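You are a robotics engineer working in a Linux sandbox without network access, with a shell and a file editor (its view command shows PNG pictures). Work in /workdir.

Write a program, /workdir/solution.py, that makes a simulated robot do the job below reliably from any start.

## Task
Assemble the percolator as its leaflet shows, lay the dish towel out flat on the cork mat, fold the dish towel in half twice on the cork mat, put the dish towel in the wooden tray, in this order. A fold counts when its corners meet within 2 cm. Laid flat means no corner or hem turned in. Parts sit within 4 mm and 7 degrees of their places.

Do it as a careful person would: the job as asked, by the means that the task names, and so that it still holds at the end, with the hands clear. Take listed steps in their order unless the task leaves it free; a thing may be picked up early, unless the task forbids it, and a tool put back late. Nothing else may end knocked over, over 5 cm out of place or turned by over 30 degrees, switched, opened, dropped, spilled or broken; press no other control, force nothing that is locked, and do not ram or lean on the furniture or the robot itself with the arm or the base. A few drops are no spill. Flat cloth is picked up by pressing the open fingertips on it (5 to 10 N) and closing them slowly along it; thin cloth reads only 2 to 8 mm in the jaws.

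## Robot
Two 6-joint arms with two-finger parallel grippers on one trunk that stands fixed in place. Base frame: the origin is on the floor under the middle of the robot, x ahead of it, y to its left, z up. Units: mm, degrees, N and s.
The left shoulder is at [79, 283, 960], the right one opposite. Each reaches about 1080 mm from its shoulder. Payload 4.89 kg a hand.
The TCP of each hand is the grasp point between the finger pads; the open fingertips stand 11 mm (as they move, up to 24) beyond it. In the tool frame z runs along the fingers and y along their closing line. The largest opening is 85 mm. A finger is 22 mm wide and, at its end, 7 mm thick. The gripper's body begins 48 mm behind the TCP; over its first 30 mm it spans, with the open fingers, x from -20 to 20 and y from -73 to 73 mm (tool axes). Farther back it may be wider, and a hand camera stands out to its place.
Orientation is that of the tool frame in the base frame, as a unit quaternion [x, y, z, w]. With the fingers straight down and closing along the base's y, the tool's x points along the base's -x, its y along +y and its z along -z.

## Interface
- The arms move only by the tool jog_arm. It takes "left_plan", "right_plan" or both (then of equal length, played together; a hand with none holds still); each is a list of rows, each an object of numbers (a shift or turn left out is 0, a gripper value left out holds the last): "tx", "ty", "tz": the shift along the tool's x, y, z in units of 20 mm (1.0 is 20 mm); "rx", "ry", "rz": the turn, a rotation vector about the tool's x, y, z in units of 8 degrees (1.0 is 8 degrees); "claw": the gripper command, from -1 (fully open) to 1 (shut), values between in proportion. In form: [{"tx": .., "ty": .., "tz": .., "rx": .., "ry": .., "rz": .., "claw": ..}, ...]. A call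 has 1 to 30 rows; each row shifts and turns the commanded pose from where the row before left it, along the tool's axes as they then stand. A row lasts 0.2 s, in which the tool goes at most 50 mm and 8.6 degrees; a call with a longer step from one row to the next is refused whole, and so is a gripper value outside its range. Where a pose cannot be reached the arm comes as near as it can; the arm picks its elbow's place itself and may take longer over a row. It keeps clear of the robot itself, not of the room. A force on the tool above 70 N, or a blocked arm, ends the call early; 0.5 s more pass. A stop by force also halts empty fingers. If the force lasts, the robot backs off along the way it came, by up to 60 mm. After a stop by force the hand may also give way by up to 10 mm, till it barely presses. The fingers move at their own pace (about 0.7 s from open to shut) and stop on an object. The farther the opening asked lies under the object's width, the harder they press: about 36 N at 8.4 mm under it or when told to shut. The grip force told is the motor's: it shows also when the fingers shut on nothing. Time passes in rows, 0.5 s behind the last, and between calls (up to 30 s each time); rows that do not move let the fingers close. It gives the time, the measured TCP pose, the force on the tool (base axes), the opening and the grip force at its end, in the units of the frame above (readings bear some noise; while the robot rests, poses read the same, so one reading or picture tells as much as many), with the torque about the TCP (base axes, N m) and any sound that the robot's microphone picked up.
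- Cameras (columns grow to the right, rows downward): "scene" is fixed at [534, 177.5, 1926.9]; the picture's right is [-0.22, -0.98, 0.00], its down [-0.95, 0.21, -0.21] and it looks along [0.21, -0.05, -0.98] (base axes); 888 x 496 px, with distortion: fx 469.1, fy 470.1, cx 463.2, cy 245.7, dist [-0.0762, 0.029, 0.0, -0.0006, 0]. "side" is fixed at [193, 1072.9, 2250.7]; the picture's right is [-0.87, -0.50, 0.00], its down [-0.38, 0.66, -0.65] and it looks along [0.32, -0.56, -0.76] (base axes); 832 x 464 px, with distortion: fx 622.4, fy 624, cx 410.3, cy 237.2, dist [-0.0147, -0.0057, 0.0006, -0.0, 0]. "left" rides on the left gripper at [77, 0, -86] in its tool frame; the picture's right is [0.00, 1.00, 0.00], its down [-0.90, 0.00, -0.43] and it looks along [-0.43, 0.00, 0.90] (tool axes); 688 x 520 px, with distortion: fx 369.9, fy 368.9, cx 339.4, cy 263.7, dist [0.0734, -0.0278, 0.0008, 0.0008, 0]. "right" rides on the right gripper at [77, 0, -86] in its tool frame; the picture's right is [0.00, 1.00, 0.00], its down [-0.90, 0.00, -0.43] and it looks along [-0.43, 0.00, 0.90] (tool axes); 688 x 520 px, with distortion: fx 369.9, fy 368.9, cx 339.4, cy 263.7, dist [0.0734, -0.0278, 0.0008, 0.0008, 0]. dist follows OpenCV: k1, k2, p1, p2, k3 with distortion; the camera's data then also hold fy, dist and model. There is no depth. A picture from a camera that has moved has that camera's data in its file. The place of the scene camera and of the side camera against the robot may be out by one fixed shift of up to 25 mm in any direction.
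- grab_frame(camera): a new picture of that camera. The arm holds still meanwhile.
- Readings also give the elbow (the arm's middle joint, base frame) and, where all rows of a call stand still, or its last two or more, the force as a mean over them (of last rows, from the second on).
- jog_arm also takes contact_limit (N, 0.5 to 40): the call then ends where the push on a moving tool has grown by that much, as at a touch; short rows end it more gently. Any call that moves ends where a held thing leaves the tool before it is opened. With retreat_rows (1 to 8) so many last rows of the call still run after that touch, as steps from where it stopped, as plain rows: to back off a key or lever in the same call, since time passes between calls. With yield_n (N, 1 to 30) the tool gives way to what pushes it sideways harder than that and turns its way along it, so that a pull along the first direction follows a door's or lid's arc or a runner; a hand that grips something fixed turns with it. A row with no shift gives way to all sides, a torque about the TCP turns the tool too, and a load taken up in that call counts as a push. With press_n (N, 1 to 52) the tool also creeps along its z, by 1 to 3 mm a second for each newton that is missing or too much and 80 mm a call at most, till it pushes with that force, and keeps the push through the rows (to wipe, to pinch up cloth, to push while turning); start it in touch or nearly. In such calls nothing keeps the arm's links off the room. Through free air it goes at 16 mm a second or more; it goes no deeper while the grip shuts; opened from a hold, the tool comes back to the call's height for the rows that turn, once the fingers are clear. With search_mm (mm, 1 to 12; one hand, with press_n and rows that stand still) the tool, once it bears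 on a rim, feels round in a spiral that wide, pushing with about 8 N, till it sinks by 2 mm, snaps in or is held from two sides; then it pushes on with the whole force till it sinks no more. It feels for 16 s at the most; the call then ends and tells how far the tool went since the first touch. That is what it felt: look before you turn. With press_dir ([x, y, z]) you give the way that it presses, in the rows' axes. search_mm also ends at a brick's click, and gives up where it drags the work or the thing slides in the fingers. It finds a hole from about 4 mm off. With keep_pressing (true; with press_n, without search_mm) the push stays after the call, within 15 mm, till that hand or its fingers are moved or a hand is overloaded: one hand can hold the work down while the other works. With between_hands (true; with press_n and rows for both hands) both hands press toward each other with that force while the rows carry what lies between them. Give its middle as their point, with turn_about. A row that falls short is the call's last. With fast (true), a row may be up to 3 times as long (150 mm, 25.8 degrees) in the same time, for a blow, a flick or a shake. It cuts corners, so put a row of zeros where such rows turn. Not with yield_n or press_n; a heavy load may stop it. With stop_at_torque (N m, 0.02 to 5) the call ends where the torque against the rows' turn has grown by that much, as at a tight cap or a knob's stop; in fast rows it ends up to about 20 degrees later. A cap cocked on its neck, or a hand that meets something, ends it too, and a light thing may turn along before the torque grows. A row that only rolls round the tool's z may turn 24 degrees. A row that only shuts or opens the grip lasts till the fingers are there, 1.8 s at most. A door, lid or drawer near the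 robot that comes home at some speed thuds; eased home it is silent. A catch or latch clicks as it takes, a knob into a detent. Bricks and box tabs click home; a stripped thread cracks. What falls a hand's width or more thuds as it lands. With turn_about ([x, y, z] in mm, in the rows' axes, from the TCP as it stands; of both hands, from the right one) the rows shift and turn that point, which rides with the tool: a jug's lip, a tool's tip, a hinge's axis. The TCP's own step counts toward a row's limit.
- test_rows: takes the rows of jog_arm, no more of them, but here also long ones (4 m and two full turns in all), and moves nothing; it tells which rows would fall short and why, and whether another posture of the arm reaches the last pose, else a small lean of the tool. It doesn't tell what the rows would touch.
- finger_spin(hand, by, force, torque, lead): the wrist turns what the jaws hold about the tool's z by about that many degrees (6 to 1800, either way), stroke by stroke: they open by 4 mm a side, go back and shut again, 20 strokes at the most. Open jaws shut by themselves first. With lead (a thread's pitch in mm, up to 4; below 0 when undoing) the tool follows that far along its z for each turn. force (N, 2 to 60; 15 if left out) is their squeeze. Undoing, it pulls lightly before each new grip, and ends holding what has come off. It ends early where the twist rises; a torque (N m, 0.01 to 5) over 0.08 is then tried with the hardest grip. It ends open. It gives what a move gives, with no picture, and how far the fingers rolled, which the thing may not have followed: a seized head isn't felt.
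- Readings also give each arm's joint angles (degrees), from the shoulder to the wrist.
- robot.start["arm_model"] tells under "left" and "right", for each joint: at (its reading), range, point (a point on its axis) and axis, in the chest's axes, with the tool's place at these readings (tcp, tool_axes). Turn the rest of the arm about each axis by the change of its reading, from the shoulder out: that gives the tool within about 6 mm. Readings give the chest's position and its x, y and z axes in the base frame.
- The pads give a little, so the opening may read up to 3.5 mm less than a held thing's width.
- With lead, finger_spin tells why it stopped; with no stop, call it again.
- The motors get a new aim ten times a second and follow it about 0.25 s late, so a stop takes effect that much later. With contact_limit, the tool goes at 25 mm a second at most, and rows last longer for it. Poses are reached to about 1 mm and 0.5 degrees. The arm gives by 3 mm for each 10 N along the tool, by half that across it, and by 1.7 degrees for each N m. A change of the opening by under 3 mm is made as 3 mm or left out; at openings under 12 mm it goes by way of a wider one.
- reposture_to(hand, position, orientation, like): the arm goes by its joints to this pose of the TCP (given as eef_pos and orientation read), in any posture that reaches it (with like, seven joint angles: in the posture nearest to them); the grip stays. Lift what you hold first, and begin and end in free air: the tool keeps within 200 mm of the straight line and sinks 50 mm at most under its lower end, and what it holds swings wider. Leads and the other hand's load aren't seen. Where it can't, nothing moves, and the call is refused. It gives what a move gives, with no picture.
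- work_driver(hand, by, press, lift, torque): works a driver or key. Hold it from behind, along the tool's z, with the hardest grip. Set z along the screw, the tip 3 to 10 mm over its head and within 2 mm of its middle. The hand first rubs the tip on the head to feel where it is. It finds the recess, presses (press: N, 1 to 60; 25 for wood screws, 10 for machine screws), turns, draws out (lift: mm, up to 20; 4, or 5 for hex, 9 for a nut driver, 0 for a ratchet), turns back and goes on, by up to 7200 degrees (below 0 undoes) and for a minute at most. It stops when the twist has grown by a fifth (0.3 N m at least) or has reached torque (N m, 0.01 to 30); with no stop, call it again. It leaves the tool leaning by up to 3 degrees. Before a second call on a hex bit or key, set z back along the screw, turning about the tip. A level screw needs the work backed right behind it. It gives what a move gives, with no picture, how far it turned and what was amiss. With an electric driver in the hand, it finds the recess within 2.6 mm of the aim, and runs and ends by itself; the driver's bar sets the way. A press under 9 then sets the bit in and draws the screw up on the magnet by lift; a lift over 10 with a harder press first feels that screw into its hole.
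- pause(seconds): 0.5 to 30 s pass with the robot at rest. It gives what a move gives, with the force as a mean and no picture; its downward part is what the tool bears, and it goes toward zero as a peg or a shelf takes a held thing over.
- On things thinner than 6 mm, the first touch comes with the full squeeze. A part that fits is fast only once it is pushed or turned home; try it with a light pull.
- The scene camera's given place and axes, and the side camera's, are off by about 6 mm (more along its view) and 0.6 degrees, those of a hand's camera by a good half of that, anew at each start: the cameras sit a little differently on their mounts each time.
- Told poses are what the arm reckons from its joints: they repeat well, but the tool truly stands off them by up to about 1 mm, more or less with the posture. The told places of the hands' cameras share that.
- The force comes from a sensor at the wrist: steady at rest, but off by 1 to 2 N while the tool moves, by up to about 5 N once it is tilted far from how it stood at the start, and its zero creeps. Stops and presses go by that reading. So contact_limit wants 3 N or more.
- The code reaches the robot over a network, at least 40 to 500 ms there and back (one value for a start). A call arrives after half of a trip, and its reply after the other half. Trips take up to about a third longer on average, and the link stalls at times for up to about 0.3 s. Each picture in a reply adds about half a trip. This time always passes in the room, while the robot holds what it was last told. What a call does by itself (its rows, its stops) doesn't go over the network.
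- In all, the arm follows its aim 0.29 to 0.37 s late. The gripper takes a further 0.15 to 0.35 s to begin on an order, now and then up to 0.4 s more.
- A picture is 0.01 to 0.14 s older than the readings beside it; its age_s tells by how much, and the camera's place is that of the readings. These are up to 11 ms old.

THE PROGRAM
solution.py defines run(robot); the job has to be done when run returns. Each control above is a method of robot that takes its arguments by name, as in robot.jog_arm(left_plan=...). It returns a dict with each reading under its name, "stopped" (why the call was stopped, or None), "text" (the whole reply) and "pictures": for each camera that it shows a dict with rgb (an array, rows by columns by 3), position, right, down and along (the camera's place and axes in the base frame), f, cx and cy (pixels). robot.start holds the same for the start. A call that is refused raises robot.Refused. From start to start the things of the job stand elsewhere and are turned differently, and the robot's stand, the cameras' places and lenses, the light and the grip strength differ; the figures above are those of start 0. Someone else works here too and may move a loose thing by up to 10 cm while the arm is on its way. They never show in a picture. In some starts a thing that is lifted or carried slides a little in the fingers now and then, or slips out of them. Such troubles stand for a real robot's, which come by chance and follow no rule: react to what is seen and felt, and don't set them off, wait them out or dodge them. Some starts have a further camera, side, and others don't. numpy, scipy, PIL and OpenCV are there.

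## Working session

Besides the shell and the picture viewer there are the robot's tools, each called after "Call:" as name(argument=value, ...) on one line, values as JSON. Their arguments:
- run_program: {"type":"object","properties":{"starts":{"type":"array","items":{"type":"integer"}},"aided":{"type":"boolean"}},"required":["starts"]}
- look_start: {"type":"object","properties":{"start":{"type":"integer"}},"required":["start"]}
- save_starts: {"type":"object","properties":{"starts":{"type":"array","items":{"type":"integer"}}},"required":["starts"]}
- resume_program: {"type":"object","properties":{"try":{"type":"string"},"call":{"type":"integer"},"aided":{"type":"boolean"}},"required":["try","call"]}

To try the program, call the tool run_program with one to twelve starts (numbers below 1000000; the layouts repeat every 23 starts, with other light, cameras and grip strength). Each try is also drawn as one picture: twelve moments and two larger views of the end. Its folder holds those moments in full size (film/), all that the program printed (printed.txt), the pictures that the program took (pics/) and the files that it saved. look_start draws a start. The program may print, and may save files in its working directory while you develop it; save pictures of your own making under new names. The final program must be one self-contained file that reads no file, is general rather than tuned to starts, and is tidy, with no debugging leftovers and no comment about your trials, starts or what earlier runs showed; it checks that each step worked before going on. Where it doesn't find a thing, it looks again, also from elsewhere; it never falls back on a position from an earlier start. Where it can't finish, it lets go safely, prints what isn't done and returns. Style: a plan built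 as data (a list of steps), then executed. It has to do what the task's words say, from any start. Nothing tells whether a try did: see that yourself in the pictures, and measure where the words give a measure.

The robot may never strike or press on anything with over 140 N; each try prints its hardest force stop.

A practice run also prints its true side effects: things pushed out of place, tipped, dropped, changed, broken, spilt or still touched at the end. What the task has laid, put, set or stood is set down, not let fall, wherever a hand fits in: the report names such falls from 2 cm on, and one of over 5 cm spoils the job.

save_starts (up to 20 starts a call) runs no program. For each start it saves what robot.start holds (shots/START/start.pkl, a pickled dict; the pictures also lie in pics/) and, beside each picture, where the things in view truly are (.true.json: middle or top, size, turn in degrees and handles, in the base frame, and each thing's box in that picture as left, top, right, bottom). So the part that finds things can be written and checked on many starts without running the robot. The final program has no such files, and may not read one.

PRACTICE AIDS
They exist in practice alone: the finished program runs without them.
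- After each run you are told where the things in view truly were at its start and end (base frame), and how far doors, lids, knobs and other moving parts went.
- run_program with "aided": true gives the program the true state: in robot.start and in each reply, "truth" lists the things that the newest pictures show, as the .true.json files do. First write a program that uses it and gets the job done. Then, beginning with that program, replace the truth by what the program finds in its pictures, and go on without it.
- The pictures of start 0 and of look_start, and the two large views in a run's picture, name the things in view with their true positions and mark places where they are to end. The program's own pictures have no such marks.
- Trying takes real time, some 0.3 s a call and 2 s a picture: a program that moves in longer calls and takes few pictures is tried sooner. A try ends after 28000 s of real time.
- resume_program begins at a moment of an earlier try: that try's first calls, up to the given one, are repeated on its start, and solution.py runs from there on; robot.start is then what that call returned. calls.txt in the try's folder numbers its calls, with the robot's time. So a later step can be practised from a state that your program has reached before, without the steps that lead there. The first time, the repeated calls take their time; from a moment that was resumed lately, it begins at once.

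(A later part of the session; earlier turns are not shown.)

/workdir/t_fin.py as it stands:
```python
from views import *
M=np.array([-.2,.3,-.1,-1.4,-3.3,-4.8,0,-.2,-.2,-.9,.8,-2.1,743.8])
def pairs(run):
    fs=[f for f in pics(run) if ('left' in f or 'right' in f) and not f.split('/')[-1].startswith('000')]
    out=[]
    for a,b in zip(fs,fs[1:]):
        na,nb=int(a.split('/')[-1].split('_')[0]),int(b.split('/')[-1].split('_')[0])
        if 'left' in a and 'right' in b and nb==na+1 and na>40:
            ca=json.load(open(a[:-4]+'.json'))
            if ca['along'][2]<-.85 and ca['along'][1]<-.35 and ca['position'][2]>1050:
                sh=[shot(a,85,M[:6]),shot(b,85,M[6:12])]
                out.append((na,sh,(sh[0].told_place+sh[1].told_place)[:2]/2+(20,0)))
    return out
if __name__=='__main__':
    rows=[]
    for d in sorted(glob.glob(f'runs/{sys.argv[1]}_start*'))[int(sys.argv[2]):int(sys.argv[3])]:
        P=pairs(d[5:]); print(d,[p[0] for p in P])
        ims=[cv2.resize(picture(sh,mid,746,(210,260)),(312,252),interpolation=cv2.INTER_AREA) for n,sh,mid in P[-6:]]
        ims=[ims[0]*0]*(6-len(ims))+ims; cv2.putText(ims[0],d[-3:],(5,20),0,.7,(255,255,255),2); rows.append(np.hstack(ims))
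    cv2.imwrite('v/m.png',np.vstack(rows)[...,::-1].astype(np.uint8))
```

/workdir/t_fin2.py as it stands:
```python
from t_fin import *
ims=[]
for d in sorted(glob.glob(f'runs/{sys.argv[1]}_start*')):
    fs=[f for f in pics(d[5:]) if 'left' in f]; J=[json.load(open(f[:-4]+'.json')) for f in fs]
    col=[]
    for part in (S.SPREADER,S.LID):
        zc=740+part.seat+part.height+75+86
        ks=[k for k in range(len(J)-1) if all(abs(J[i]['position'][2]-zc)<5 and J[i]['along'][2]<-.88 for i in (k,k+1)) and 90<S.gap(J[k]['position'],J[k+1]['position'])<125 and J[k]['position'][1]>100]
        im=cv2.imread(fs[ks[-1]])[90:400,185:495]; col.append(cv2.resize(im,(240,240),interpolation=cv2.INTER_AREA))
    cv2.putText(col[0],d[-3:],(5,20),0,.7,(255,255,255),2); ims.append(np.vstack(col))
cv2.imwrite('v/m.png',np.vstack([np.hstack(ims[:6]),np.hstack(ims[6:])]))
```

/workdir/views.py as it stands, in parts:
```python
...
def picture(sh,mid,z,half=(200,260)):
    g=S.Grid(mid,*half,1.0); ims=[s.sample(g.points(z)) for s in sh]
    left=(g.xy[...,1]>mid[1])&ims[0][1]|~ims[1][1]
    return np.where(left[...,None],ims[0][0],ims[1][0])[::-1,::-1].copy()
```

View /workdir/v/m2.png

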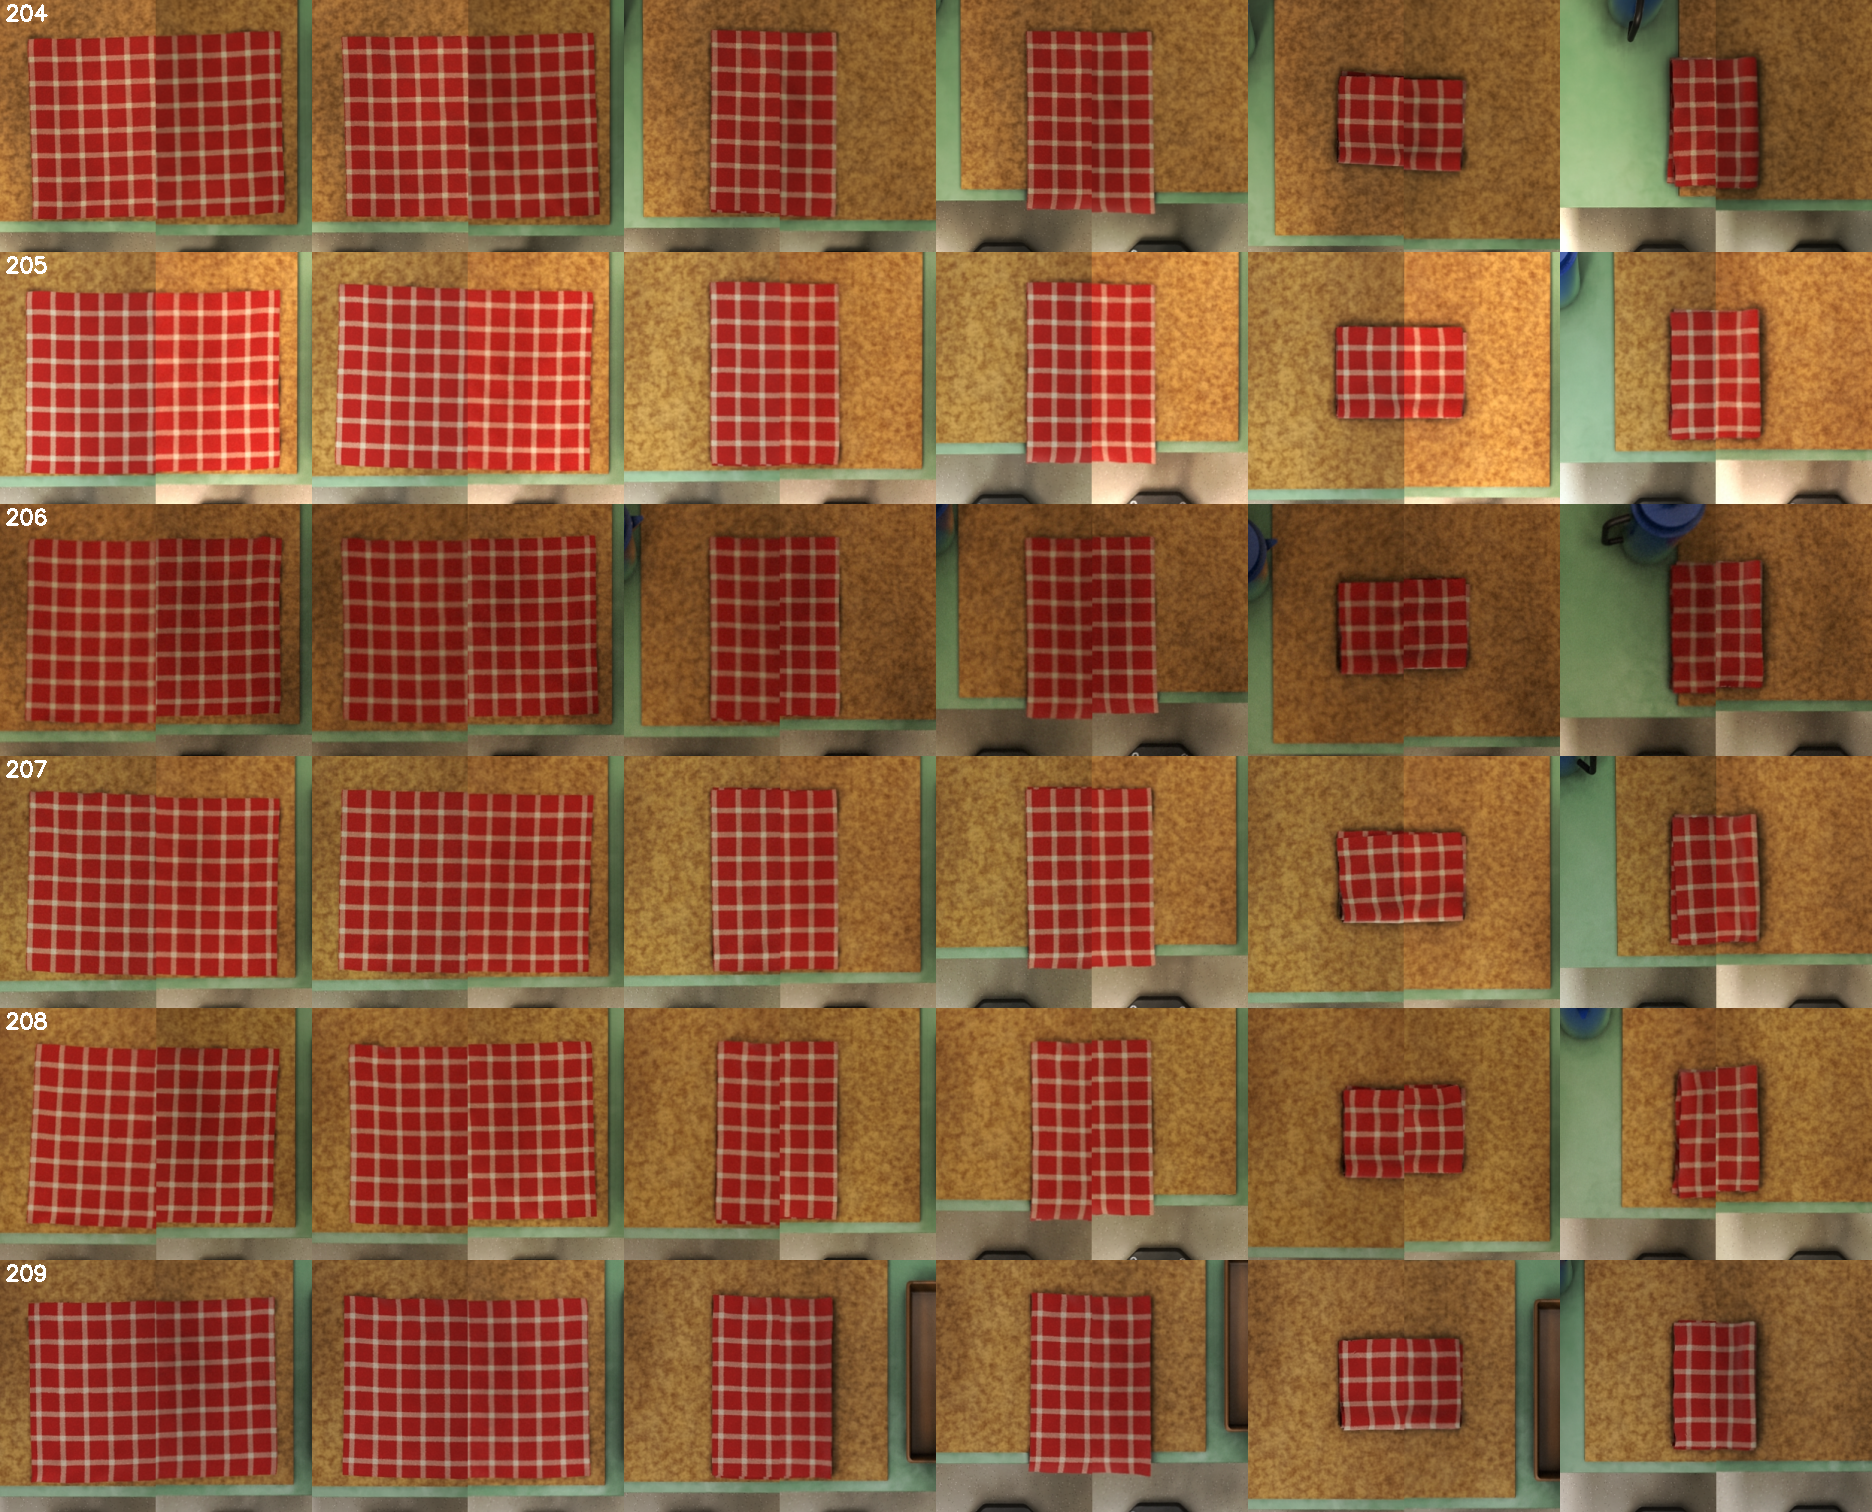

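View /workdir/v/m.png

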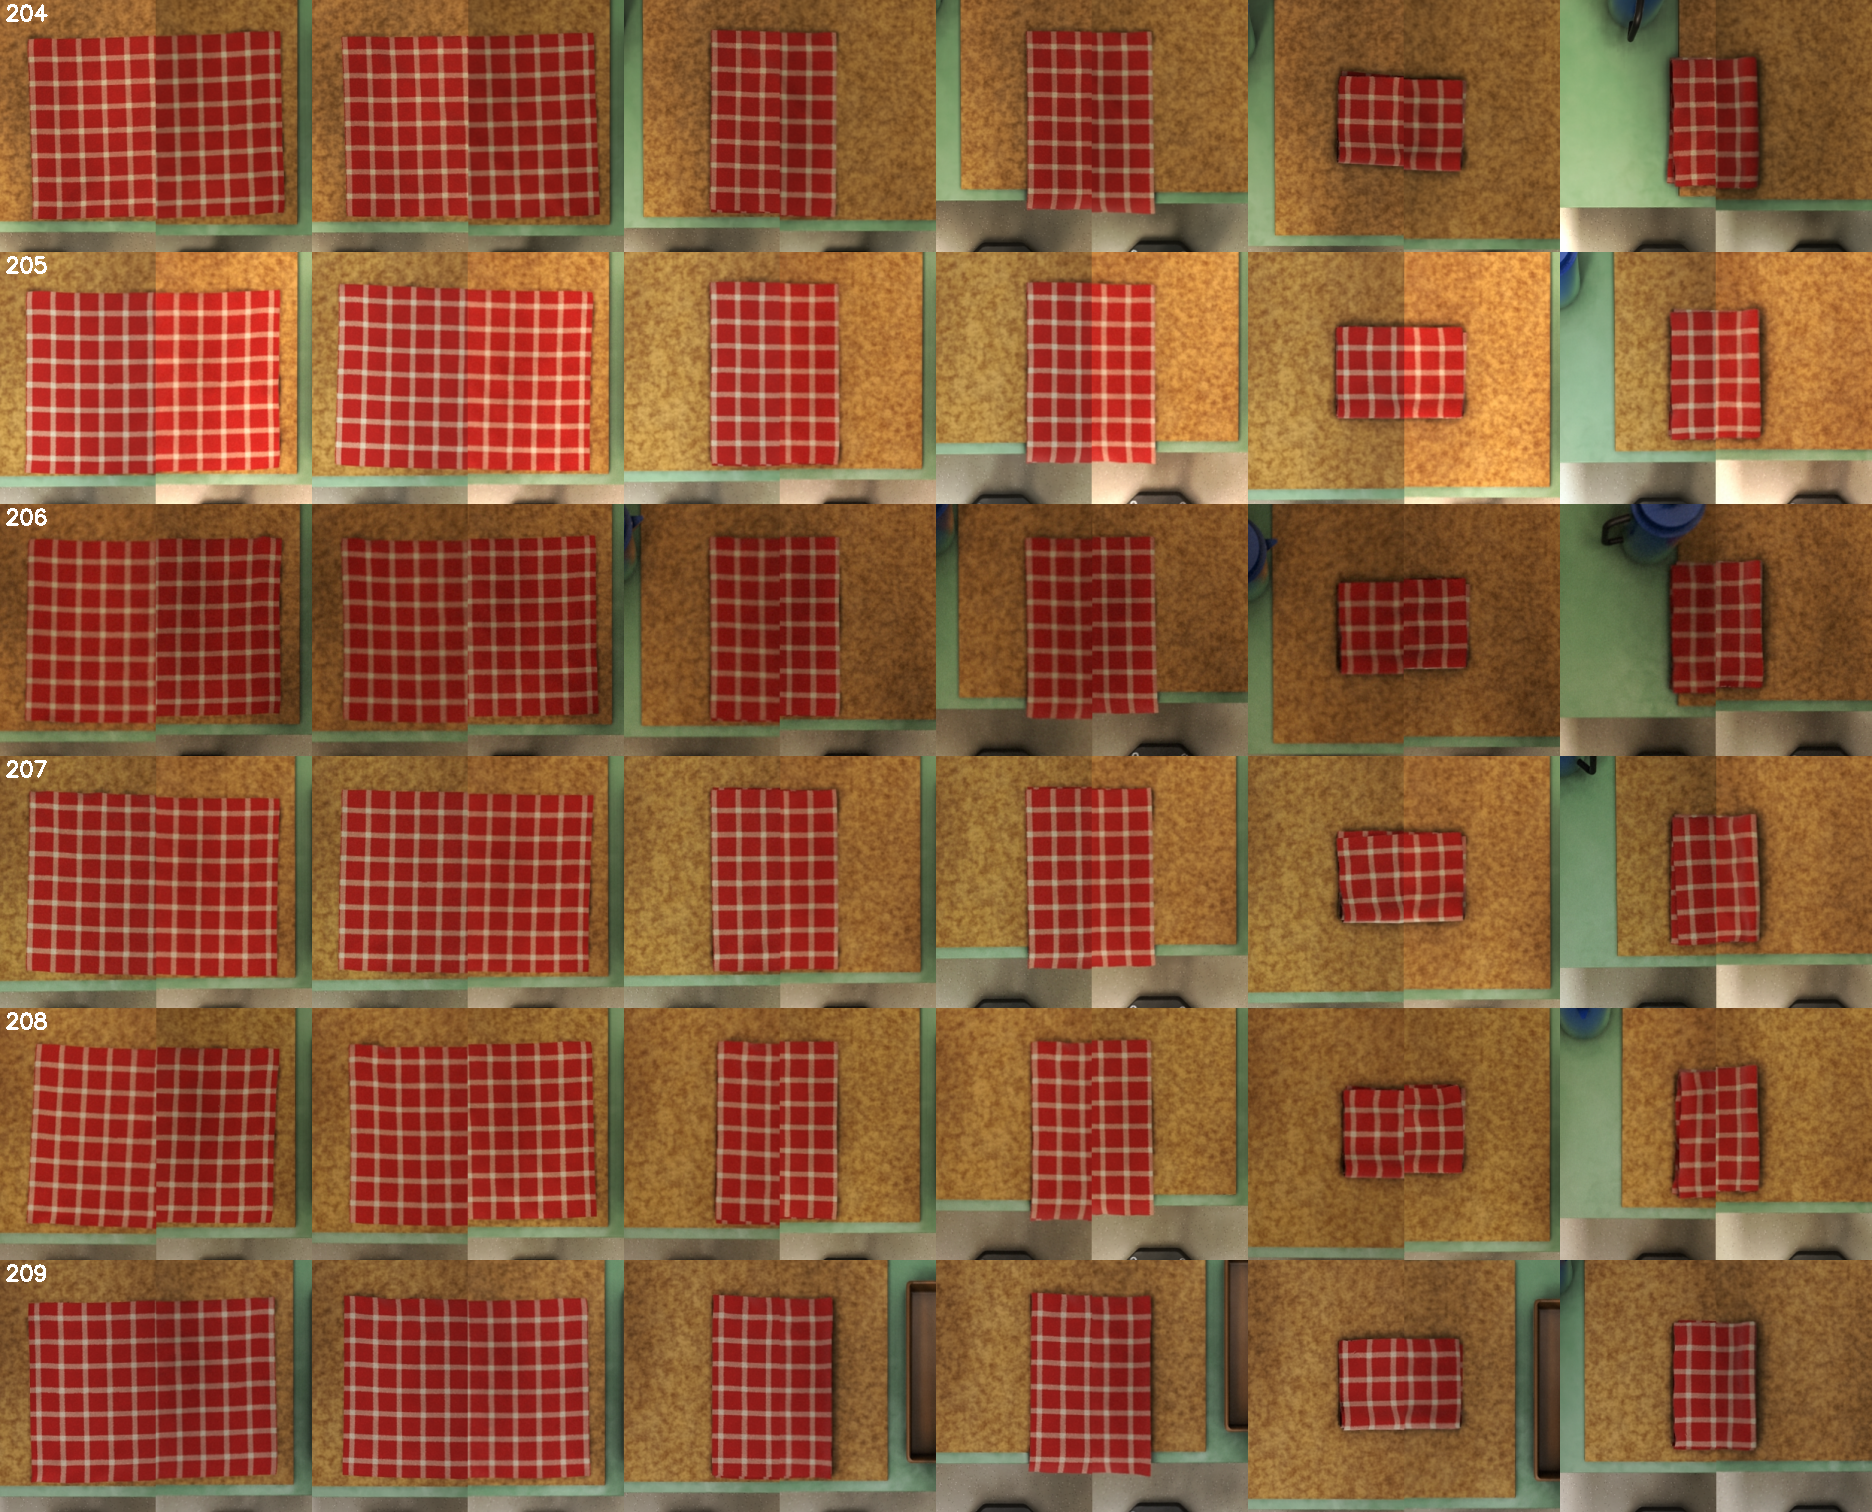

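```bash
cd /workdir; sed -i "s/<5 and J\[i\]\['along'\]\[2\]<-.88 for/<9 for/; s/90<S.gap(J\[k\]\['position'\],J\[k+1\]\['position'\])<125/80<S.gap(J[k]['position'],J[k+1]['position'])<135/; s/im=cv2.imread(fs\[ks\[-1\]\])/im=cv2.imread(fs[ks[-1]] if ks else fs[0])/" t_fin2.py; python3 t_fin2.py 054; ls runs/054_start204; python3 - <<'E'
import numpy as np
C={198:[[689,-414,760],[683,-413,747],[685,-406,748],[687,-412,753]],199:[[688,-366,758],[687,-359,747],[686,-359,749],[687,-362,752]],200:[[687,-360,753],[685,-365,747],[684,-361,748],[687,-361,750]],201:[[689,-405,753],[681,-400,747],[680,-406,750],[685,-406,751]],202:[[687,-364,759],[683,-362,747],[685,-359,748],[686,-364,757]],203:[[686,-465,756],[688,-462,747],[687,-458,749],[685,-462,752]],204:[[684,-465,755],[679,-462,747],[679,-458,750],[682,-465,753]],205:[[686,-362,754],[684,-361,747],[685,-357,747],[683,-359,751]],206:[[684,-461,757],[685,-463,747],[685,-458,748],[683,-461,752]],207:[[683,-362,747],[682,-371,752],[682,-358,750],[683,-364,749]],208:[[687,-364,755],[687,-363,747],[688,-356,747],[686,-363,752]],209:[[689,-312,748],[688,-312,755],[693,-313,761],[690,-316,747]]}
print({k:round(max(np.linalg.norm(np.subtract(a,b)) for a in v for b in v)) for k,v in C.items()})
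E
```

```text
calls.txt
film
film.png
pics
printed.txt
solution.py
{198: 15, 199: 13, 200: 8, 201: 11, 202: 13, 203: 10, 204: 10, 205: 9, 206: 10, 207: 13, 208: 11, 209: 15}
```

View /workdir/v/m.png

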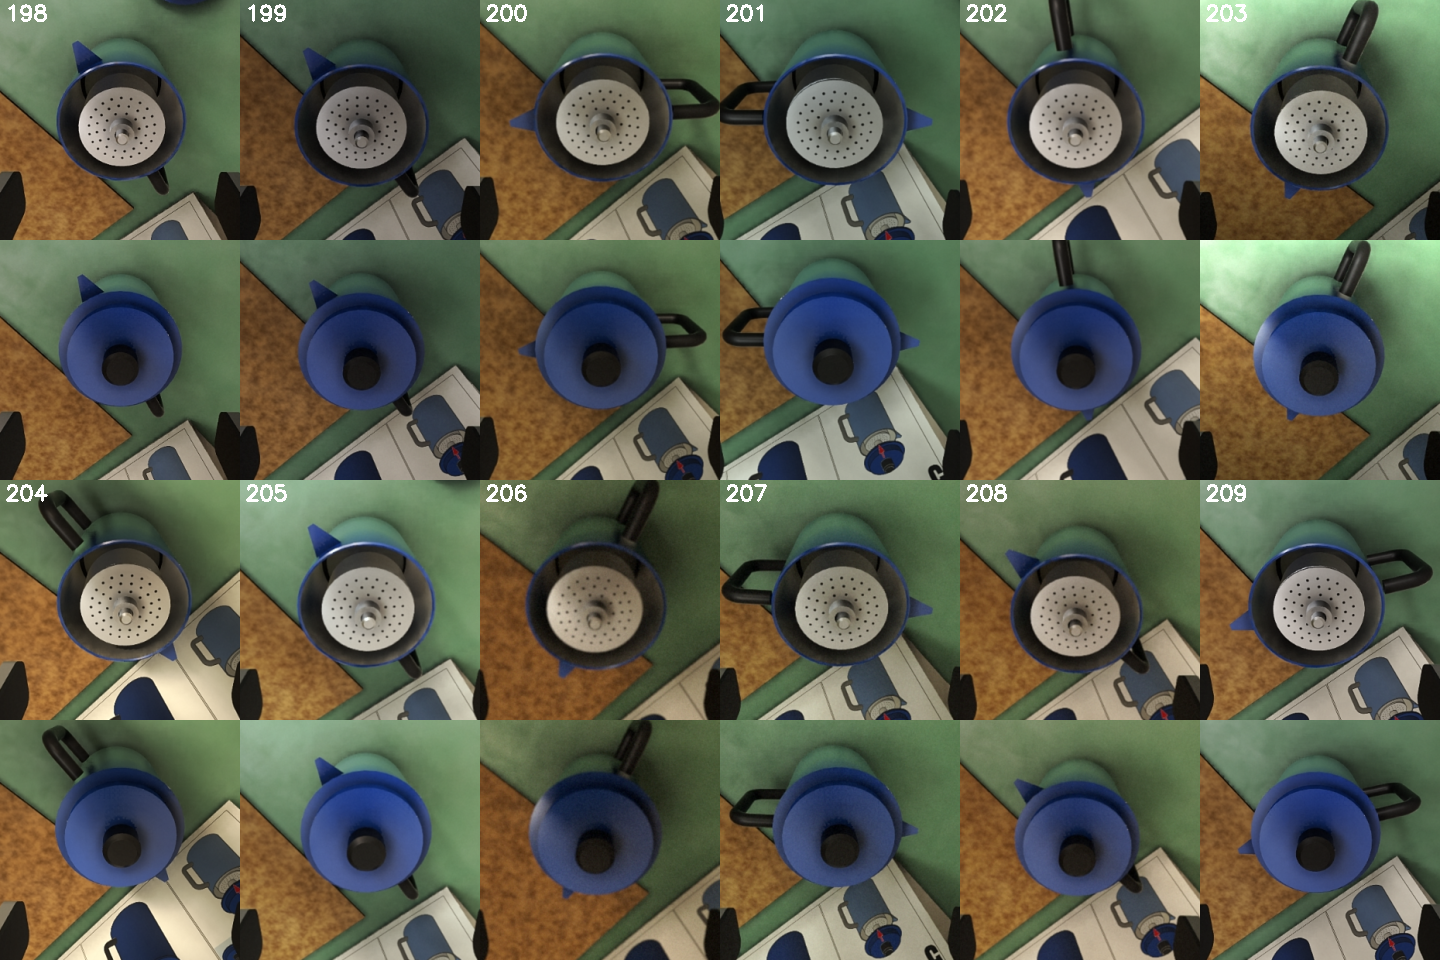

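```bash
cd /workdir; for d in runs/054_start*; do echo "$d: left-tool $(grep -c 'left the tool' $d/calls.txt)"; done; head -3 runs/054_start200/calls.txt | cut -c1-200; cmp solution.py final_b.py && cmp solution.py runs/054_start204/solution.py && echo same; sed -n '/    def in_pot/,/    def sits/p;/    def fit(/,$p' solution.py | sed -n '1,62p'; tail -52 solution.py; grep -nE "open\(|import |start[0-9]|trial" solution.py
```

```text
runs/054_start198: left-tool 0
runs/054_start199: left-tool 0
runs/054_start200: left-tool 0
runs/054_start201: left-tool 0
runs/054_start202: left-tool 0
runs/054_start203: left-tool 0
runs/054_start204: left-tool 0
runs/054_start205: left-tool 0
runs/054_start206: left-tool 0
runs/054_start207: left-tool 0
runs/054_start208: left-tool 0
runs/054_start209: left-tool 0
1 3.6 s jog_arm
2 3.9 s grab_frame
3 4.4 s grab_frame
same
    def in_pot(self, part):
        """Where the part's foot is, if it is seen on the pot; two slanting views give its height.

        The spreader plate is as wide as the basket, so it counts only if it hides the basket's rim.
        """
        shots, bearing = [], arm_plane("left", self.pot, down())[0]
        place = self.pot + (part.seat + part.height + 75) * UP
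        for yaw in (-45, 45):
            self.move([self.risen(), (place, down(bearing + yaw))], rest=2, opening=FULL_OPENING)
            shots.append(self.arms.look("left"))
        if part is SPREADER and self.locate(shots, BASKET.circles, self.pot + BASKET.seat * UP, 8, 0.45) is not None:
            return None
        circles = STEM_TOP if part is STEM else part.circles
        heights = self.top + part.seat + np.arange(-1.5, 10, 1.5)
        fits = [(*find_circles(shots, circles, z, self.pot, 8, 0.4), z) for z in heights]
        score, place, z = max(fits, key=lambda fit: fit[0])
        return at(place, z) if score > 0.42 else None

    def sits(self, part, foot):
    def fit(self, part):
        """Fits a part. Once it has been lifted it may have fallen askew, so every other try first sees to that."""
        self.tries[part] += 1
        if part in self.first_places and self.tries[part] % 2:
            self.stand_up(part)
        foot = self.find(part)
        if self.sits(part, foot):
            return
        foot, frame = self.take(part, foot)
        offset = (foot - self.arms.place("left")) @ self.arms.frame("left")
        if not any(self.insert(part, offset, frame) for _ in range(3)):
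            raise Trouble(f"the {part.name} would not go in")
        self.way_back = []
        self.arms.grip(["left"], part.neck + 7)
        if not self.sits(part, self.in_pot(part)):
            raise Trouble(f"the {part.name} does not sit in its place")

    def let_go(self, part):
        """Puts the part back if it is still held, and lifts the hand clear."""
        if self.way_back and self.holds(part):
            above, (place, frame) = self.way_back
            self.move([self.risen(above[0][2] - self.top), above, (place + (part.grip_depth + 4) * UP, frame)],
                      pace=30, ramp=2)
            self.move((place - 6 * UP, frame), contact=4)
        self.way_back = []
        self.arms.grip(["left"], min(FULL_OPENING, self.arms.opening("left") + 8))
        self.move(self.risen())


# ---------------------------------------------------------------- handling the towel

HANG_HEIGHT = 1500.0
EMPTY_GRIP, JAMMED_GRIP = 0.8, 14.0
PINCH_OPENING = 42.0
OVERHANG, TIP_OVERHANG, PRESS_INSET = 18.0, 22.0, 34.0
FLAP_LENGTH = TOWEL_LENGTH * TOWEL_WIDTH / np.hypot(TOWEL_LENGTH, TOWEL_WIDTH)


def through(pairs):
    """Each hand's way through a list of poses for both hands."""
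    return {hand: [poses[hand] for poses in pairs] for hand in SIDE}



@dataclass(eq=False)
class Step:
    """One piece of the job; act does it and checks it, and let_go frees the hands when that fails."""
    aim: str
    act: Callable
    let_go: Callable
    tries: int
    begin_again_at: object = None
    failures: int = 0


def make_plan(arms):
    table = Table(arms)
    percolator, towel = Percolator(arms, table), Towel(arms, table)
    spreading = Step("lay the dish towel out flat on the cork mat", towel.spread, towel.let_go, 9)
    return [
        Step("find the cork mat and the tray", table.survey, partial(arms.withdraw, LOOK_HEIGHT), 3),
        *(Step(f"fit the {part.name}", partial(percolator.fit, part), partial(percolator.let_go, part), 10)
          for part in PARTS),
        spreading,
        Step("fold the dish towel in half", towel.fold_once, towel.let_go, 5, spreading),
        Step("fold the dish towel in half again", towel.fold_again, towel.let_go, 5, spreading),
        Step("put the dish towel in the wooden tray", towel.stow, towel.let_go, 5, spreading),
    ]


def execute(plan):
    """Works through the steps, trying again where one fails; gives the steps that are left undone."""
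    index = 0
    while index < len(plan):
        step = plan[index]
        try:
            step.act()
            index += 1
        except Trouble as trouble:
            print(f"Could not {step.aim}: {trouble}.")
            step.failures += 1
            try:
                step.let_go()
            except Trouble as hitch:
                print(f"While letting go: {hitch}.")
            if isinstance(trouble, Spoiled):
                index = plan.index(step.begin_again_at)
            if step.failures >= step.tries:
                break
    return plan[index:]


def run(robot):
    undone = execute(make_plan(Arms(robot)))
    print("Not done: " + "; ".join(step.aim for step in undone) if undone else "The job is done.")
5:from collections.abc import Callable
6:from dataclasses import dataclass
7:from functools import partial
8:from itertools import combinations, cycle, permutations
10:import cv2
11:import numpy as np
12:from scipy import ndimage
13:from scipy.optimize import least_squares
14:from scipy.spatial.transform import Rotation
```

Call:
run_program(starts=[210,211,212,213,214,215,216,217,218,219,220])

```text
start 210: the program ran to its end; ended at 552 s after 244 calls; force stops 0; side effects: none; picture: runs/055_start210/film.png
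truly, at the start (base frame, mm): coffee pot middle [936.0, 387.0, 797.0], turned 5.0 degrees; pump stem middle [652.0, 421.0, 804.0], turned -82.0 degrees; coffee basket middle [737.0, 534.0, 758.0], turned 100.0 degrees; spreader plate middle [745.0, 385.0, 746.0], turned -94.0 degrees; coffee pot lid middle [851.0, 510.0, 759.0], turned 159.0 degrees; dish towel middle [794.0, 7.0, 770.0], its own corners [[665.0, 28.0, 749.0], [755.0, -4.0, 745.0], [913.0, 19.0, 745.0], [748.0, 24.0, 808.0]], 15% lying open; cork mat top [810.0, 40.0, 744.0], turned -90.0 degrees; wooden tray top [790.0, -383.0, 746.0], turned -90.0 degrees
truly, at the end (base frame, mm): coffee pot middle [936.0, 387.0, 797.0], turned 5.0 degrees; pump stem middle [925.0, 386.0, 808.0], turned -68.0 degrees; coffee basket middle [925.0, 385.0, 834.0], turned 145.0 degrees; spreader plate middle [924.0, 385.0, 858.0], turned -87.0 degrees; coffee pot lid middle [925.0, 386.0, 868.0], turned -135.0 degrees; dish towel middle [790.0, -365.0, 752.0], its own corners [[687.0, -311.0, 757.0], [681.0, -315.0, 747.0], [681.0, -309.0, 748.0], [682.0, -311.0, 751.0]], 25% lying open; cork mat top [810.0, 40.0, 744.0], turned -90.0 degrees; wooden tray top [790.0, -383.0, 746.0], turned -90.0 degrees; wooden tray middle [790.0, -383.0, 757.0], turned -90.0 degrees
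The job is done.

start 211: the program ran to its end; ended at 510 s after 238 calls; force stops 0; side effects: none; picture: runs/055_start211/film.png
truly, at the start (base frame, mm): coffee pot middle [943.0, 397.0, 797.0], turned 62.0 degrees; pump stem middle [687.0, 482.0, 804.0], turned 20.0 degrees; coffee basket middle [695.0, 328.0, 758.0], turned -116.0 degrees; spreader plate middle [787.0, 323.0, 746.0], turned 159.0 degrees; coffee pot lid middle [802.0, 436.0, 759.0], turned -175.0 degrees; dish towel middle [849.0, -33.0, 767.0], its own corners [[723.0, -51.0, 745.0], [824.0, -51.0, 747.0], [1021.0, -33.0, 745.0], [833.0, -127.0, 745.0]], 21% lying open; cork mat top [810.0, -10.0, 744.0], turned -90.0 degrees; wooden tray top [790.0, -433.0, 746.0], turned -90.0 degrees
truly, at the end (base frame, mm): coffee pot middle [943.0, 397.0, 797.0], turned 62.0 degrees; pump stem middle [938.0, 386.0, 808.0], turned 47.0 degrees; coffee basket middle [938.0, 386.0, 834.0], turned -118.0 degrees; spreader plate middle [938.0, 386.0, 858.0], turned 143.0 degrees; coffee pot lid middle [938.0, 386.0, 868.0], turned -151.0 degrees; dish towel middle [791.0, -419.0, 752.0], its own corners [[685.0, -367.0, 757.0], [685.0, -362.0, 747.0], [685.0, -357.0, 748.0], [683.0, -368.0, 751.0]], 26% lying open; cork mat top [810.0, -10.0, 744.0], turned -90.0 degrees; wooden tray top [790.0, -433.0, 746.0], turned -90.0 degrees; wooden tray middle [790.0, -433.0, 757.0], turned -90.0 degrees
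Could not fit the coffee basket: the coffee basket has slid in the fingers.
The job is done.

start 212: the program ran to its end; ended at 473 s after 236 calls; force stops 0; side effects: none; picture: runs/055_start212/film.png
truly, at the start (base frame, mm): coffee pot middle [945.0, 302.0, 797.0], turned -83.0 degrees; pump stem middle [682.0, 471.0, 804.0], turned -143.0 degrees; coffee basket middle [662.0, 360.0, 758.0], turned 142.0 degrees; spreader plate middle [799.0, 358.0, 746.0], turned 84.0 degrees; coffee pot lid middle [943.0, 461.0, 759.0], turned 109.0 degrees; dish towel middle [814.0, -64.0, 769.0], its own corners [[711.0, 2.0, 751.0], [782.0, -65.0, 745.0], [949.0, -107.0, 747.0], [780.0, -33.0, 805.0]], 17% lying open; cork mat top [810.0, -10.0, 744.0], turned -90.0 degrees; wooden tray top [790.0, -433.0, 746.0], turned -90.0 degrees
truly, at the end (base frame, mm): coffee pot middle [945.0, 302.0, 797.0], turned -83.0 degrees; pump stem middle [945.0, 314.0, 808.0], turned -106.0 degrees; coffee basket middle [945.0, 314.0, 834.0], turned 158.0 degrees; spreader plate middle [946.0, 314.0, 858.0], turned 104.0 degrees; coffee pot lid middle [943.0, 314.0, 868.0], turned 177.0 degrees; dish towel middle [789.0, -424.0, 750.0], its own corners [[686.0, -364.0, 754.0], [683.0, -363.0, 747.0], [683.0, -358.0, 748.0], [683.0, -364.0, 752.0]], 26% lying open; cork mat top [810.0, -10.0, 744.0], turned -90.0 degrees; wooden tray top [790.0, -433.0, 746.0], turned -90.0 degrees; wooden tray middle [790.0, -433.0, 757.0], turned -90.0 degrees
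The job is done.

start 213: the program ran to its end; ended at 568 s after 252 calls; force stops 0; side effects: none; picture: runs/055_start213/film.png
truly, at the start (base frame, mm): coffee pot middle [899.0, 437.0, 797.0], turned -101.0 degrees; pump stem middle [676.0, 582.0, 804.0], turned -84.0 degrees; coffee basket middle [639.0, 445.0, 758.0], turned -157.0 degrees; spreader plate middle [767.0, 464.0, 746.0], turned -75.0 degrees; coffee pot lid middle [815.0, 593.0, 759.0], turned -112.0 degrees; dish towel middle [844.0, 106.0, 765.0], its own corners [[732.0, 153.0, 745.0], [829.0, 112.0, 746.0], [974.0, 81.0, 747.0], [798.0, 33.0, 745.0]], 19% lying open; cork mat top [810.0, 90.0, 744.0], turned -90.0 degrees; wooden tray top [790.0, -333.0, 746.0], turned -90.0 degrees
truly, at the end (base frame, mm): coffee pot middle [900.0, 436.0, 797.0], turned -103.0 degrees; pump stem middle [902.0, 449.0, 808.0], turned -13.0 degrees; coffee basket middle [902.0, 449.0, 834.0], turned 176.0 degrees; spreader plate middle [901.0, 448.0, 858.0], turned -56.0 degrees; coffee pot lid middle [903.0, 447.0, 868.0], turned -44.0 degrees; dish towel middle [789.0, -341.0, 750.0], its own corners [[689.0, -403.0, 756.0], [684.0, -402.0, 747.0], [684.0, -407.0, 752.0], [683.0, -404.0, 753.0]], 26% lying open; cork mat top [810.0, 90.0, 744.0], turned -90.0 degrees; wooden tray top [790.0, -333.0, 746.0], turned -90.0 degrees; wooden tray middle [790.0, -333.0, 757.0], turned -90.0 degrees
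Could not fit the coffee basket: the coffee basket has slid in the fingers.
Could not fit the coffee pot lid: the coffee pot lid slipped out of the fingers.
The job is done.

start 214: the program ran to its end; ended at 517 s after 234 calls; force stops 0; side effects: none; picture: runs/055_start214/film.png
truly, at the start (base frame, mm): coffee pot middle [907.0, 400.0, 797.0], turned -8.0 degrees; pump stem middle [657.0, 534.0, 804.0], turned 176.0 degrees; coffee basket middle [661.0, 424.0, 758.0], turned -71.0 degrees; spreader plate middle [770.0, 366.0, 746.0], turned 45.0 degrees; coffee pot lid middle [815.0, 577.0, 759.0], turned 160.0 degrees; dish towel middle [846.0, 116.0, 768.0], its own corners [[718.0, 92.0, 747.0], [821.0, 95.0, 745.0], [985.0, 114.0, 745.0], [822.0, 55.0, 745.0]], 19% lying open; cork mat top [810.0, 40.0, 744.0], turned -90.0 degrees; wooden tray top [790.0, -383.0, 746.0], turned -90.0 degrees
truly, at the end (base frame, mm): coffee pot middle [907.0, 400.0, 797.0], turned -8.0 degrees; pump stem middle [894.0, 401.0, 808.0], turned -147.0 degrees; coffee basket middle [894.0, 401.0, 834.0], turned -61.0 degrees; spreader plate middle [894.0, 401.0, 858.0], turned 32.0 degrees; coffee pot lid middle [896.0, 401.0, 868.0], turned -145.0 degrees; dish towel middle [791.0, -375.0, 750.0], its own corners [[686.0, -307.0, 750.0], [685.0, -313.0, 751.0], [688.0, -312.0, 752.0], [686.0, -311.0, 747.0]], 26% lying open; cork mat top [810.0, 40.0, 744.0], turned -90.0 degrees; wooden tray top [790.0, -383.0, 746.0], turned -90.0 degrees; wooden tray middle [790.0, -383.0, 757.0], turned -90.0 degrees
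Could not fit the coffee pot lid: the coffee pot lid is no longer where it was seen.
The job is done.

start 215: the program ran to its end; ended at 468 s after 222 calls; force stops 0; side effects: none; picture: runs/055_start215/film.png
truly, at the start (base frame, mm): coffee pot middle [930.0, 507.0, 797.0], turned 98.0 degrees; pump stem middle [639.0, 560.0, 804.0], turned 67.0 degrees; coffee basket middle [625.0, 428.0, 758.0], turned 107.0 degrees; spreader plate middle [761.0, 448.0, 746.0], turned 117.0 degrees; coffee pot lid middle [767.0, 607.0, 759.0], turned 120.0 degrees; dish towel middle [803.0, 46.0, 768.0], its own corners [[675.0, 40.0, 762.0], [773.0, 29.0, 755.0], [961.0, 14.0, 750.0], [798.0, -49.0, 745.0]], 20% lying open; cork mat top [810.0, 90.0, 744.0], turned -90.0 degrees; wooden tray top [790.0, -333.0, 746.0], turned -90.0 degrees
truly, at the end (base frame, mm): coffee pot middle [930.0, 507.0, 797.0], turned 98.0 degrees; pump stem middle [931.0, 495.0, 808.0], turned 94.0 degrees; coffee basket middle [931.0, 495.0, 834.0], turned 109.0 degrees; spreader plate middle [931.0, 494.0, 858.0], turned 115.0 degrees; coffee pot lid middle [932.0, 496.0, 868.0], turned 168.0 degrees; dish towel middle [790.0, -340.0, 751.0], its own corners [[688.0, -410.0, 749.0], [686.0, -406.0, 753.0], [689.0, -406.0, 755.0], [689.0, -405.0, 747.0]], 26% lying open; cork mat top [810.0, 90.0, 744.0], turned -90.0 degrees; wooden tray top [790.0, -333.0, 746.0], turned -90.0 degrees; wooden tray middle [790.0, -333.0, 757.0], turned -90.0 degrees
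The job is done.

start 216: the program ran to its end; ended at 564 s after 246 calls; force stops 0; side effects: none; picture: runs/055_start216/film.png
truly, at the start (base frame, mm): coffee pot middle [903.0, 345.0, 797.0], turned -7.0 degrees; pump stem middle [661.0, 485.0, 804.0], turned -21.0 degrees; coffee basket middle [664.0, 331.0, 758.0], turned -50.0 degrees; spreader plate middle [762.0, 335.0, 746.0], turned 112.0 degrees; coffee pot lid middle [873.0, 476.0, 759.0], turned -108.0 degrees; dish towel middle [829.0, -75.0, 769.0], its own corners [[714.0, -47.0, 745.0], [814.0, -79.0, 752.0], [969.0, -115.0, 746.0], [810.0, -158.0, 745.0]], 19% lying open; cork mat top [810.0, -10.0, 744.0], turned -90.0 degrees; wooden tray top [790.0, -433.0, 746.0], turned -90.0 degrees
truly, at the end (base frame, mm): coffee pot middle [903.0, 345.0, 797.0], turned -7.0 degrees; pump stem middle [892.0, 345.0, 808.0], turned 14.0 degrees; coffee basket middle [893.0, 345.0, 834.0], turned -52.0 degrees; spreader plate middle [893.0, 344.0, 858.0], turned 115.0 degrees; coffee pot lid middle [892.0, 345.0, 868.0], turned -22.0 degrees; dish towel middle [793.0, -416.0, 752.0], its own corners [[690.0, -362.0, 756.0], [686.0, -363.0, 747.0], [687.0, -358.0, 748.0], [685.0, -362.0, 750.0]], 25% lying open; cork mat top [810.0, -10.0, 744.0], turned -90.0 degrees; wooden tray top [790.0, -433.0, 746.0], turned -90.0 degrees; wooden tray middle [790.0, -433.0, 757.0], turned -90.0 degrees
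The job is done.

start 217: the program ran to its end; ended at 632 s after 297 calls; force stops 0; side effects: none; picture: runs/055_start217/film.png
truly, at the start (base frame, mm): coffee pot middle [936.0, 398.0, 797.0], turned -148.0 degrees; pump stem middle [664.0, 463.0, 804.0], turned -159.0 degrees; coffee basket middle [772.0, 534.0, 758.0], turned -158.0 degrees; spreader plate middle [678.0, 348.0, 746.0], turned 71.0 degrees; coffee pot lid middle [789.0, 417.0, 759.0], turned -177.0 degrees; dish towel middle [833.0, 55.0, 766.0], its own corners [[706.0, 19.0, 745.0], [811.0, 37.0, 745.0], [981.0, 49.0, 745.0], [867.0, 104.0, 745.0]], 18% lying open; cork mat top [810.0, -10.0, 744.0], turned -90.0 degrees; wooden tray top [790.0, -433.0, 746.0], turned -90.0 degrees
truly, at the end (base frame, mm): coffee pot middle [937.0, 401.0, 797.0], turned -151.0 degrees; pump stem middle [946.0, 408.0, 808.0], turned -124.0 degrees; coffee basket middle [945.0, 408.0, 834.0], turned -113.0 degrees; spreader plate middle [945.0, 408.0, 858.0], turned 68.0 degrees; coffee pot lid middle [947.0, 406.0, 868.0], turned -162.0 degrees; dish towel middle [790.0, -422.0, 751.0], its own corners [[688.0, -363.0, 758.0], [685.0, -359.0, 747.0], [686.0, -355.0, 752.0], [686.0, -361.0, 755.0]], 26% lying open; cork mat top [810.0, -10.0, 744.0], turned -90.0 degrees; wooden tray top [790.0, -433.0, 746.0], turned -90.0 degrees; wooden tray middle [790.0, -433.0, 757.0], turned -90.0 degrees
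Could not lay the dish towel out flat on the cork mat: no corner of a flap lies free.
The job is done.

start 218: the program ran to its end; ended at 489 s after 234 calls; force stops 0; side effects: none; picture: runs/055_start218/film.png
truly, at the start (base frame, mm): coffee pot middle [918.0, 437.0, 797.0], turned 87.0 degrees; pump stem middle [661.0, 491.0, 804.0], turned -82.0 degrees; coffee basket middle [669.0, 351.0, 758.0], turned 126.0 degrees; spreader plate middle [775.0, 357.0, 746.0], turned -79.0 degrees; coffee pot lid middle [787.0, 477.0, 759.0], turned 50.0 degrees; dish towel middle [812.0, -35.0, 767.0], its own corners [[683.0, -23.0, 754.0], [784.0, -34.0, 745.0], [950.0, -41.0, 747.0], [787.0, -86.0, 782.0]], 20% lying open; cork mat top [810.0, -10.0, 744.0], turned -90.0 degrees; wooden tray top [790.0, -433.0, 746.0], turned -90.0 degrees
truly, at the end (base frame, mm): coffee pot middle [918.0, 437.0, 797.0], turned 87.0 degrees; pump stem middle [917.0, 426.0, 808.0], turned -66.0 degrees; coffee basket middle [917.0, 426.0, 834.0], turned 119.0 degrees; spreader plate middle [917.0, 426.0, 858.0], turned -103.0 degrees; coffee pot lid middle [917.0, 426.0, 868.0], turned 80.0 degrees; dish towel middle [790.0, -423.0, 750.0], its own corners [[685.0, -363.0, 753.0], [689.0, -356.0, 747.0], [687.0, -353.0, 748.0], [684.0, -363.0, 751.0]], 26% lying open; cork mat top [810.0, -10.0, 744.0], turned -90.0 degrees; wooden tray top [790.0, -433.0, 746.0], turned -90.0 degrees; wooden tray middle [790.0, -433.0, 757.0], turned -90.0 degrees
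The job is done.

start 219: the program ran to its end; ended at 563 s after 241 calls; force stops 0; side effects: none; picture: runs/055_start219/film.png
truly, at the start (base frame, mm): coffee pot middle [929.0, 339.0, 797.0], turned -35.0 degrees; pump stem middle [627.0, 490.0, 804.0], turned 150.0 degrees; coffee basket middle [677.0, 357.0, 758.0], turned 164.0 degrees; spreader plate middle [771.0, 349.0, 746.0], turned -56.0 degrees; coffee pot lid middle [807.0, 512.0, 759.0], turned -106.0 degrees; dish towel middle [825.0, -29.0, 770.0], its own corners [[702.0, 0.0, 746.0], [800.0, -46.0, 746.0], [954.0, -68.0, 747.0], [772.0, -41.0, 803.0]], 18% lying open; cork mat top [810.0, -10.0, 744.0], turned -90.0 degrees; wooden tray top [790.0, -433.0, 746.0], turned -90.0 degrees; wooden tray middle [790.0, -433.0, 757.0], turned -90.0 degrees
truly, at the end (base frame, mm): coffee pot middle [929.0, 339.0, 797.0], turned -35.0 degrees; pump stem middle [921.0, 346.0, 808.0], turned -180.0 degrees; coffee basket middle [922.0, 346.0, 834.0], turned 171.0 degrees; spreader plate middle [922.0, 346.0, 858.0], turned -51.0 degrees; coffee pot lid middle [920.0, 345.0, 868.0], turned -43.0 degrees; dish towel middle [788.0, -414.0, 752.0], its own corners [[684.0, -360.0, 757.0], [683.0, -362.0, 747.0], [683.0, -359.0, 748.0], [682.0, -360.0, 752.0]], 25% lying open; cork mat top [810.0, -10.0, 744.0], turned -90.0 degrees; wooden tray top [790.0, -433.0, 746.0], turned -90.0 degrees; wooden tray middle [790.0, -433.0, 757.0], turned -90.0 degrees
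The job is done.

start 220: the program ran to its end; ended at 688 s after 316 calls; force stops 0; side effects: none; picture: runs/055_start220/film.png
truly, at the start (base frame, mm): coffee pot middle [922.0, 369.0, 797.0], turned -37.0 degrees; pump stem middle [682.0, 469.0, 804.0], turned -139.0 degrees; coffee basket middle [657.0, 360.0, 758.0], turned -56.0 degrees; spreader plate middle [783.0, 362.0, 746.0], turned -99.0 degrees; coffee pot lid middle [814.0, 513.0, 759.0], turned 93.0 degrees; dish towel middle [805.0, 20.0, 765.0], its own corners [[667.0, 53.0, 749.0], [764.0, 37.0, 745.0], [933.0, 13.0, 747.0], [764.0, 4.0, 804.0]], 21% lying open; cork mat top [810.0, -10.0, 744.0], turned -90.0 degrees; wooden tray top [790.0, -433.0, 746.0], turned -90.0 degrees; wooden tray middle [790.0, -433.0, 757.0], turned -90.0 degrees
truly, at the end (base frame, mm): coffee pot middle [922.0, 369.0, 797.0], turned -37.0 degrees; pump stem middle [913.0, 376.0, 808.0], turned -111.0 degrees; coffee basket middle [913.0, 375.0, 834.0], turned -57.0 degrees; spreader plate middle [913.0, 375.0, 858.0], turned -107.0 degrees; coffee pot lid middle [912.0, 375.0, 868.0], turned 150.0 degrees; dish towel middle [790.0, -427.0, 750.0], its own corners [[686.0, -358.0, 752.0], [691.0, -360.0, 748.0], [692.0, -357.0, 747.0], [684.0, -369.0, 752.0]], 26% lying open; cork mat top [810.0, -10.0, 744.0], turned -90.0 degrees; wooden tray top [790.0, -433.0, 746.0], turned -90.0 degrees; wooden tray middle [790.0, -433.0, 757.0], turned -90.0 degrees
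Could not fold the dish towel in half: the towel does not lie folded in half.
The job is done.
```

```bash
cd /workdir; cat > t_fin3.py <<'E'
from t_fin import *
rows=[]
for d in sorted(glob.glob('runs/055_start*')):
    P=pairs(d[5:])
    ims=[cv2.resize(picture(sh,mid,746,(210,260)),(260,210),interpolation=cv2.INTER_AREA) for n,sh,mid in (P[-5],P[-4],P[-2])]
    cv2.putText(ims[0],d[-3:],(5,20),0,.7,(255,255,255),2); rows.append(np.hstack(ims))
rows.append(rows[0]*0)
cv2.imwrite('v/m3.png',np.hstack([np.vstack(rows[:6]),np.vstack(rows[6:])])[...,::-1].astype(np.uint8))
E
python3 t_fin3.py; sed -i "s/^cv2.imwrite('v\/m.png'/ims+=[ims[0]*0]*(12-len(ims)); cv2.imwrite('v\/m4.png'/" t_fin2.py; python3 t_fin2.py 055; python3 - <<'E'
import numpy as np
C={210:[[687,-311,757],[681,-315,747],[681,-309,748],[682,-311,751]],211:[[685,-367,757],[685,-362,747],[685,-357,748],[683,-368,751]],212:[[686,-364,754],[683,-363,747],[683,-358,748],[683,-364,752]],213:[[689,-403,756],[684,-402,747],[684,-407,752],[683,-404,753]],214:[[686,-307,750],[685,-313,751],[688,-312,752],[686,-311,747]],215:[[688,-410,749],[686,-406,753],[689,-406,755],[689,-405,747]],216:[[690,-362,756],[686,-363,747],[687,-358,748],[685,-362,750]],217:[[688,-363,758],[685,-359,747],[686,-355,752],[686,-361,755]],218:[[685,-363,753],[689,-356,747],[687,-353,748],[684,-363,751]],219:[[684,-360,757],[683,-362,747],[683,-359,748],[682,-360,752]],220:[[686,-358,752],[691,-360,748],[692,-357,747],[684,-369,752]]}
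print({k:round(max(np.linalg.norm(np.subtract(a,b)) for a in v for b in v)) for k,v in C.items()})
E
cmp solution.py runs/055_start220/solution.py && echo same
```

```text
{210: 12, 211: 13, 212: 9, 213: 10, 214: 6, 215: 8, 216: 10, 217: 12, 218: 11, 219: 10, 220: 15}
same
```

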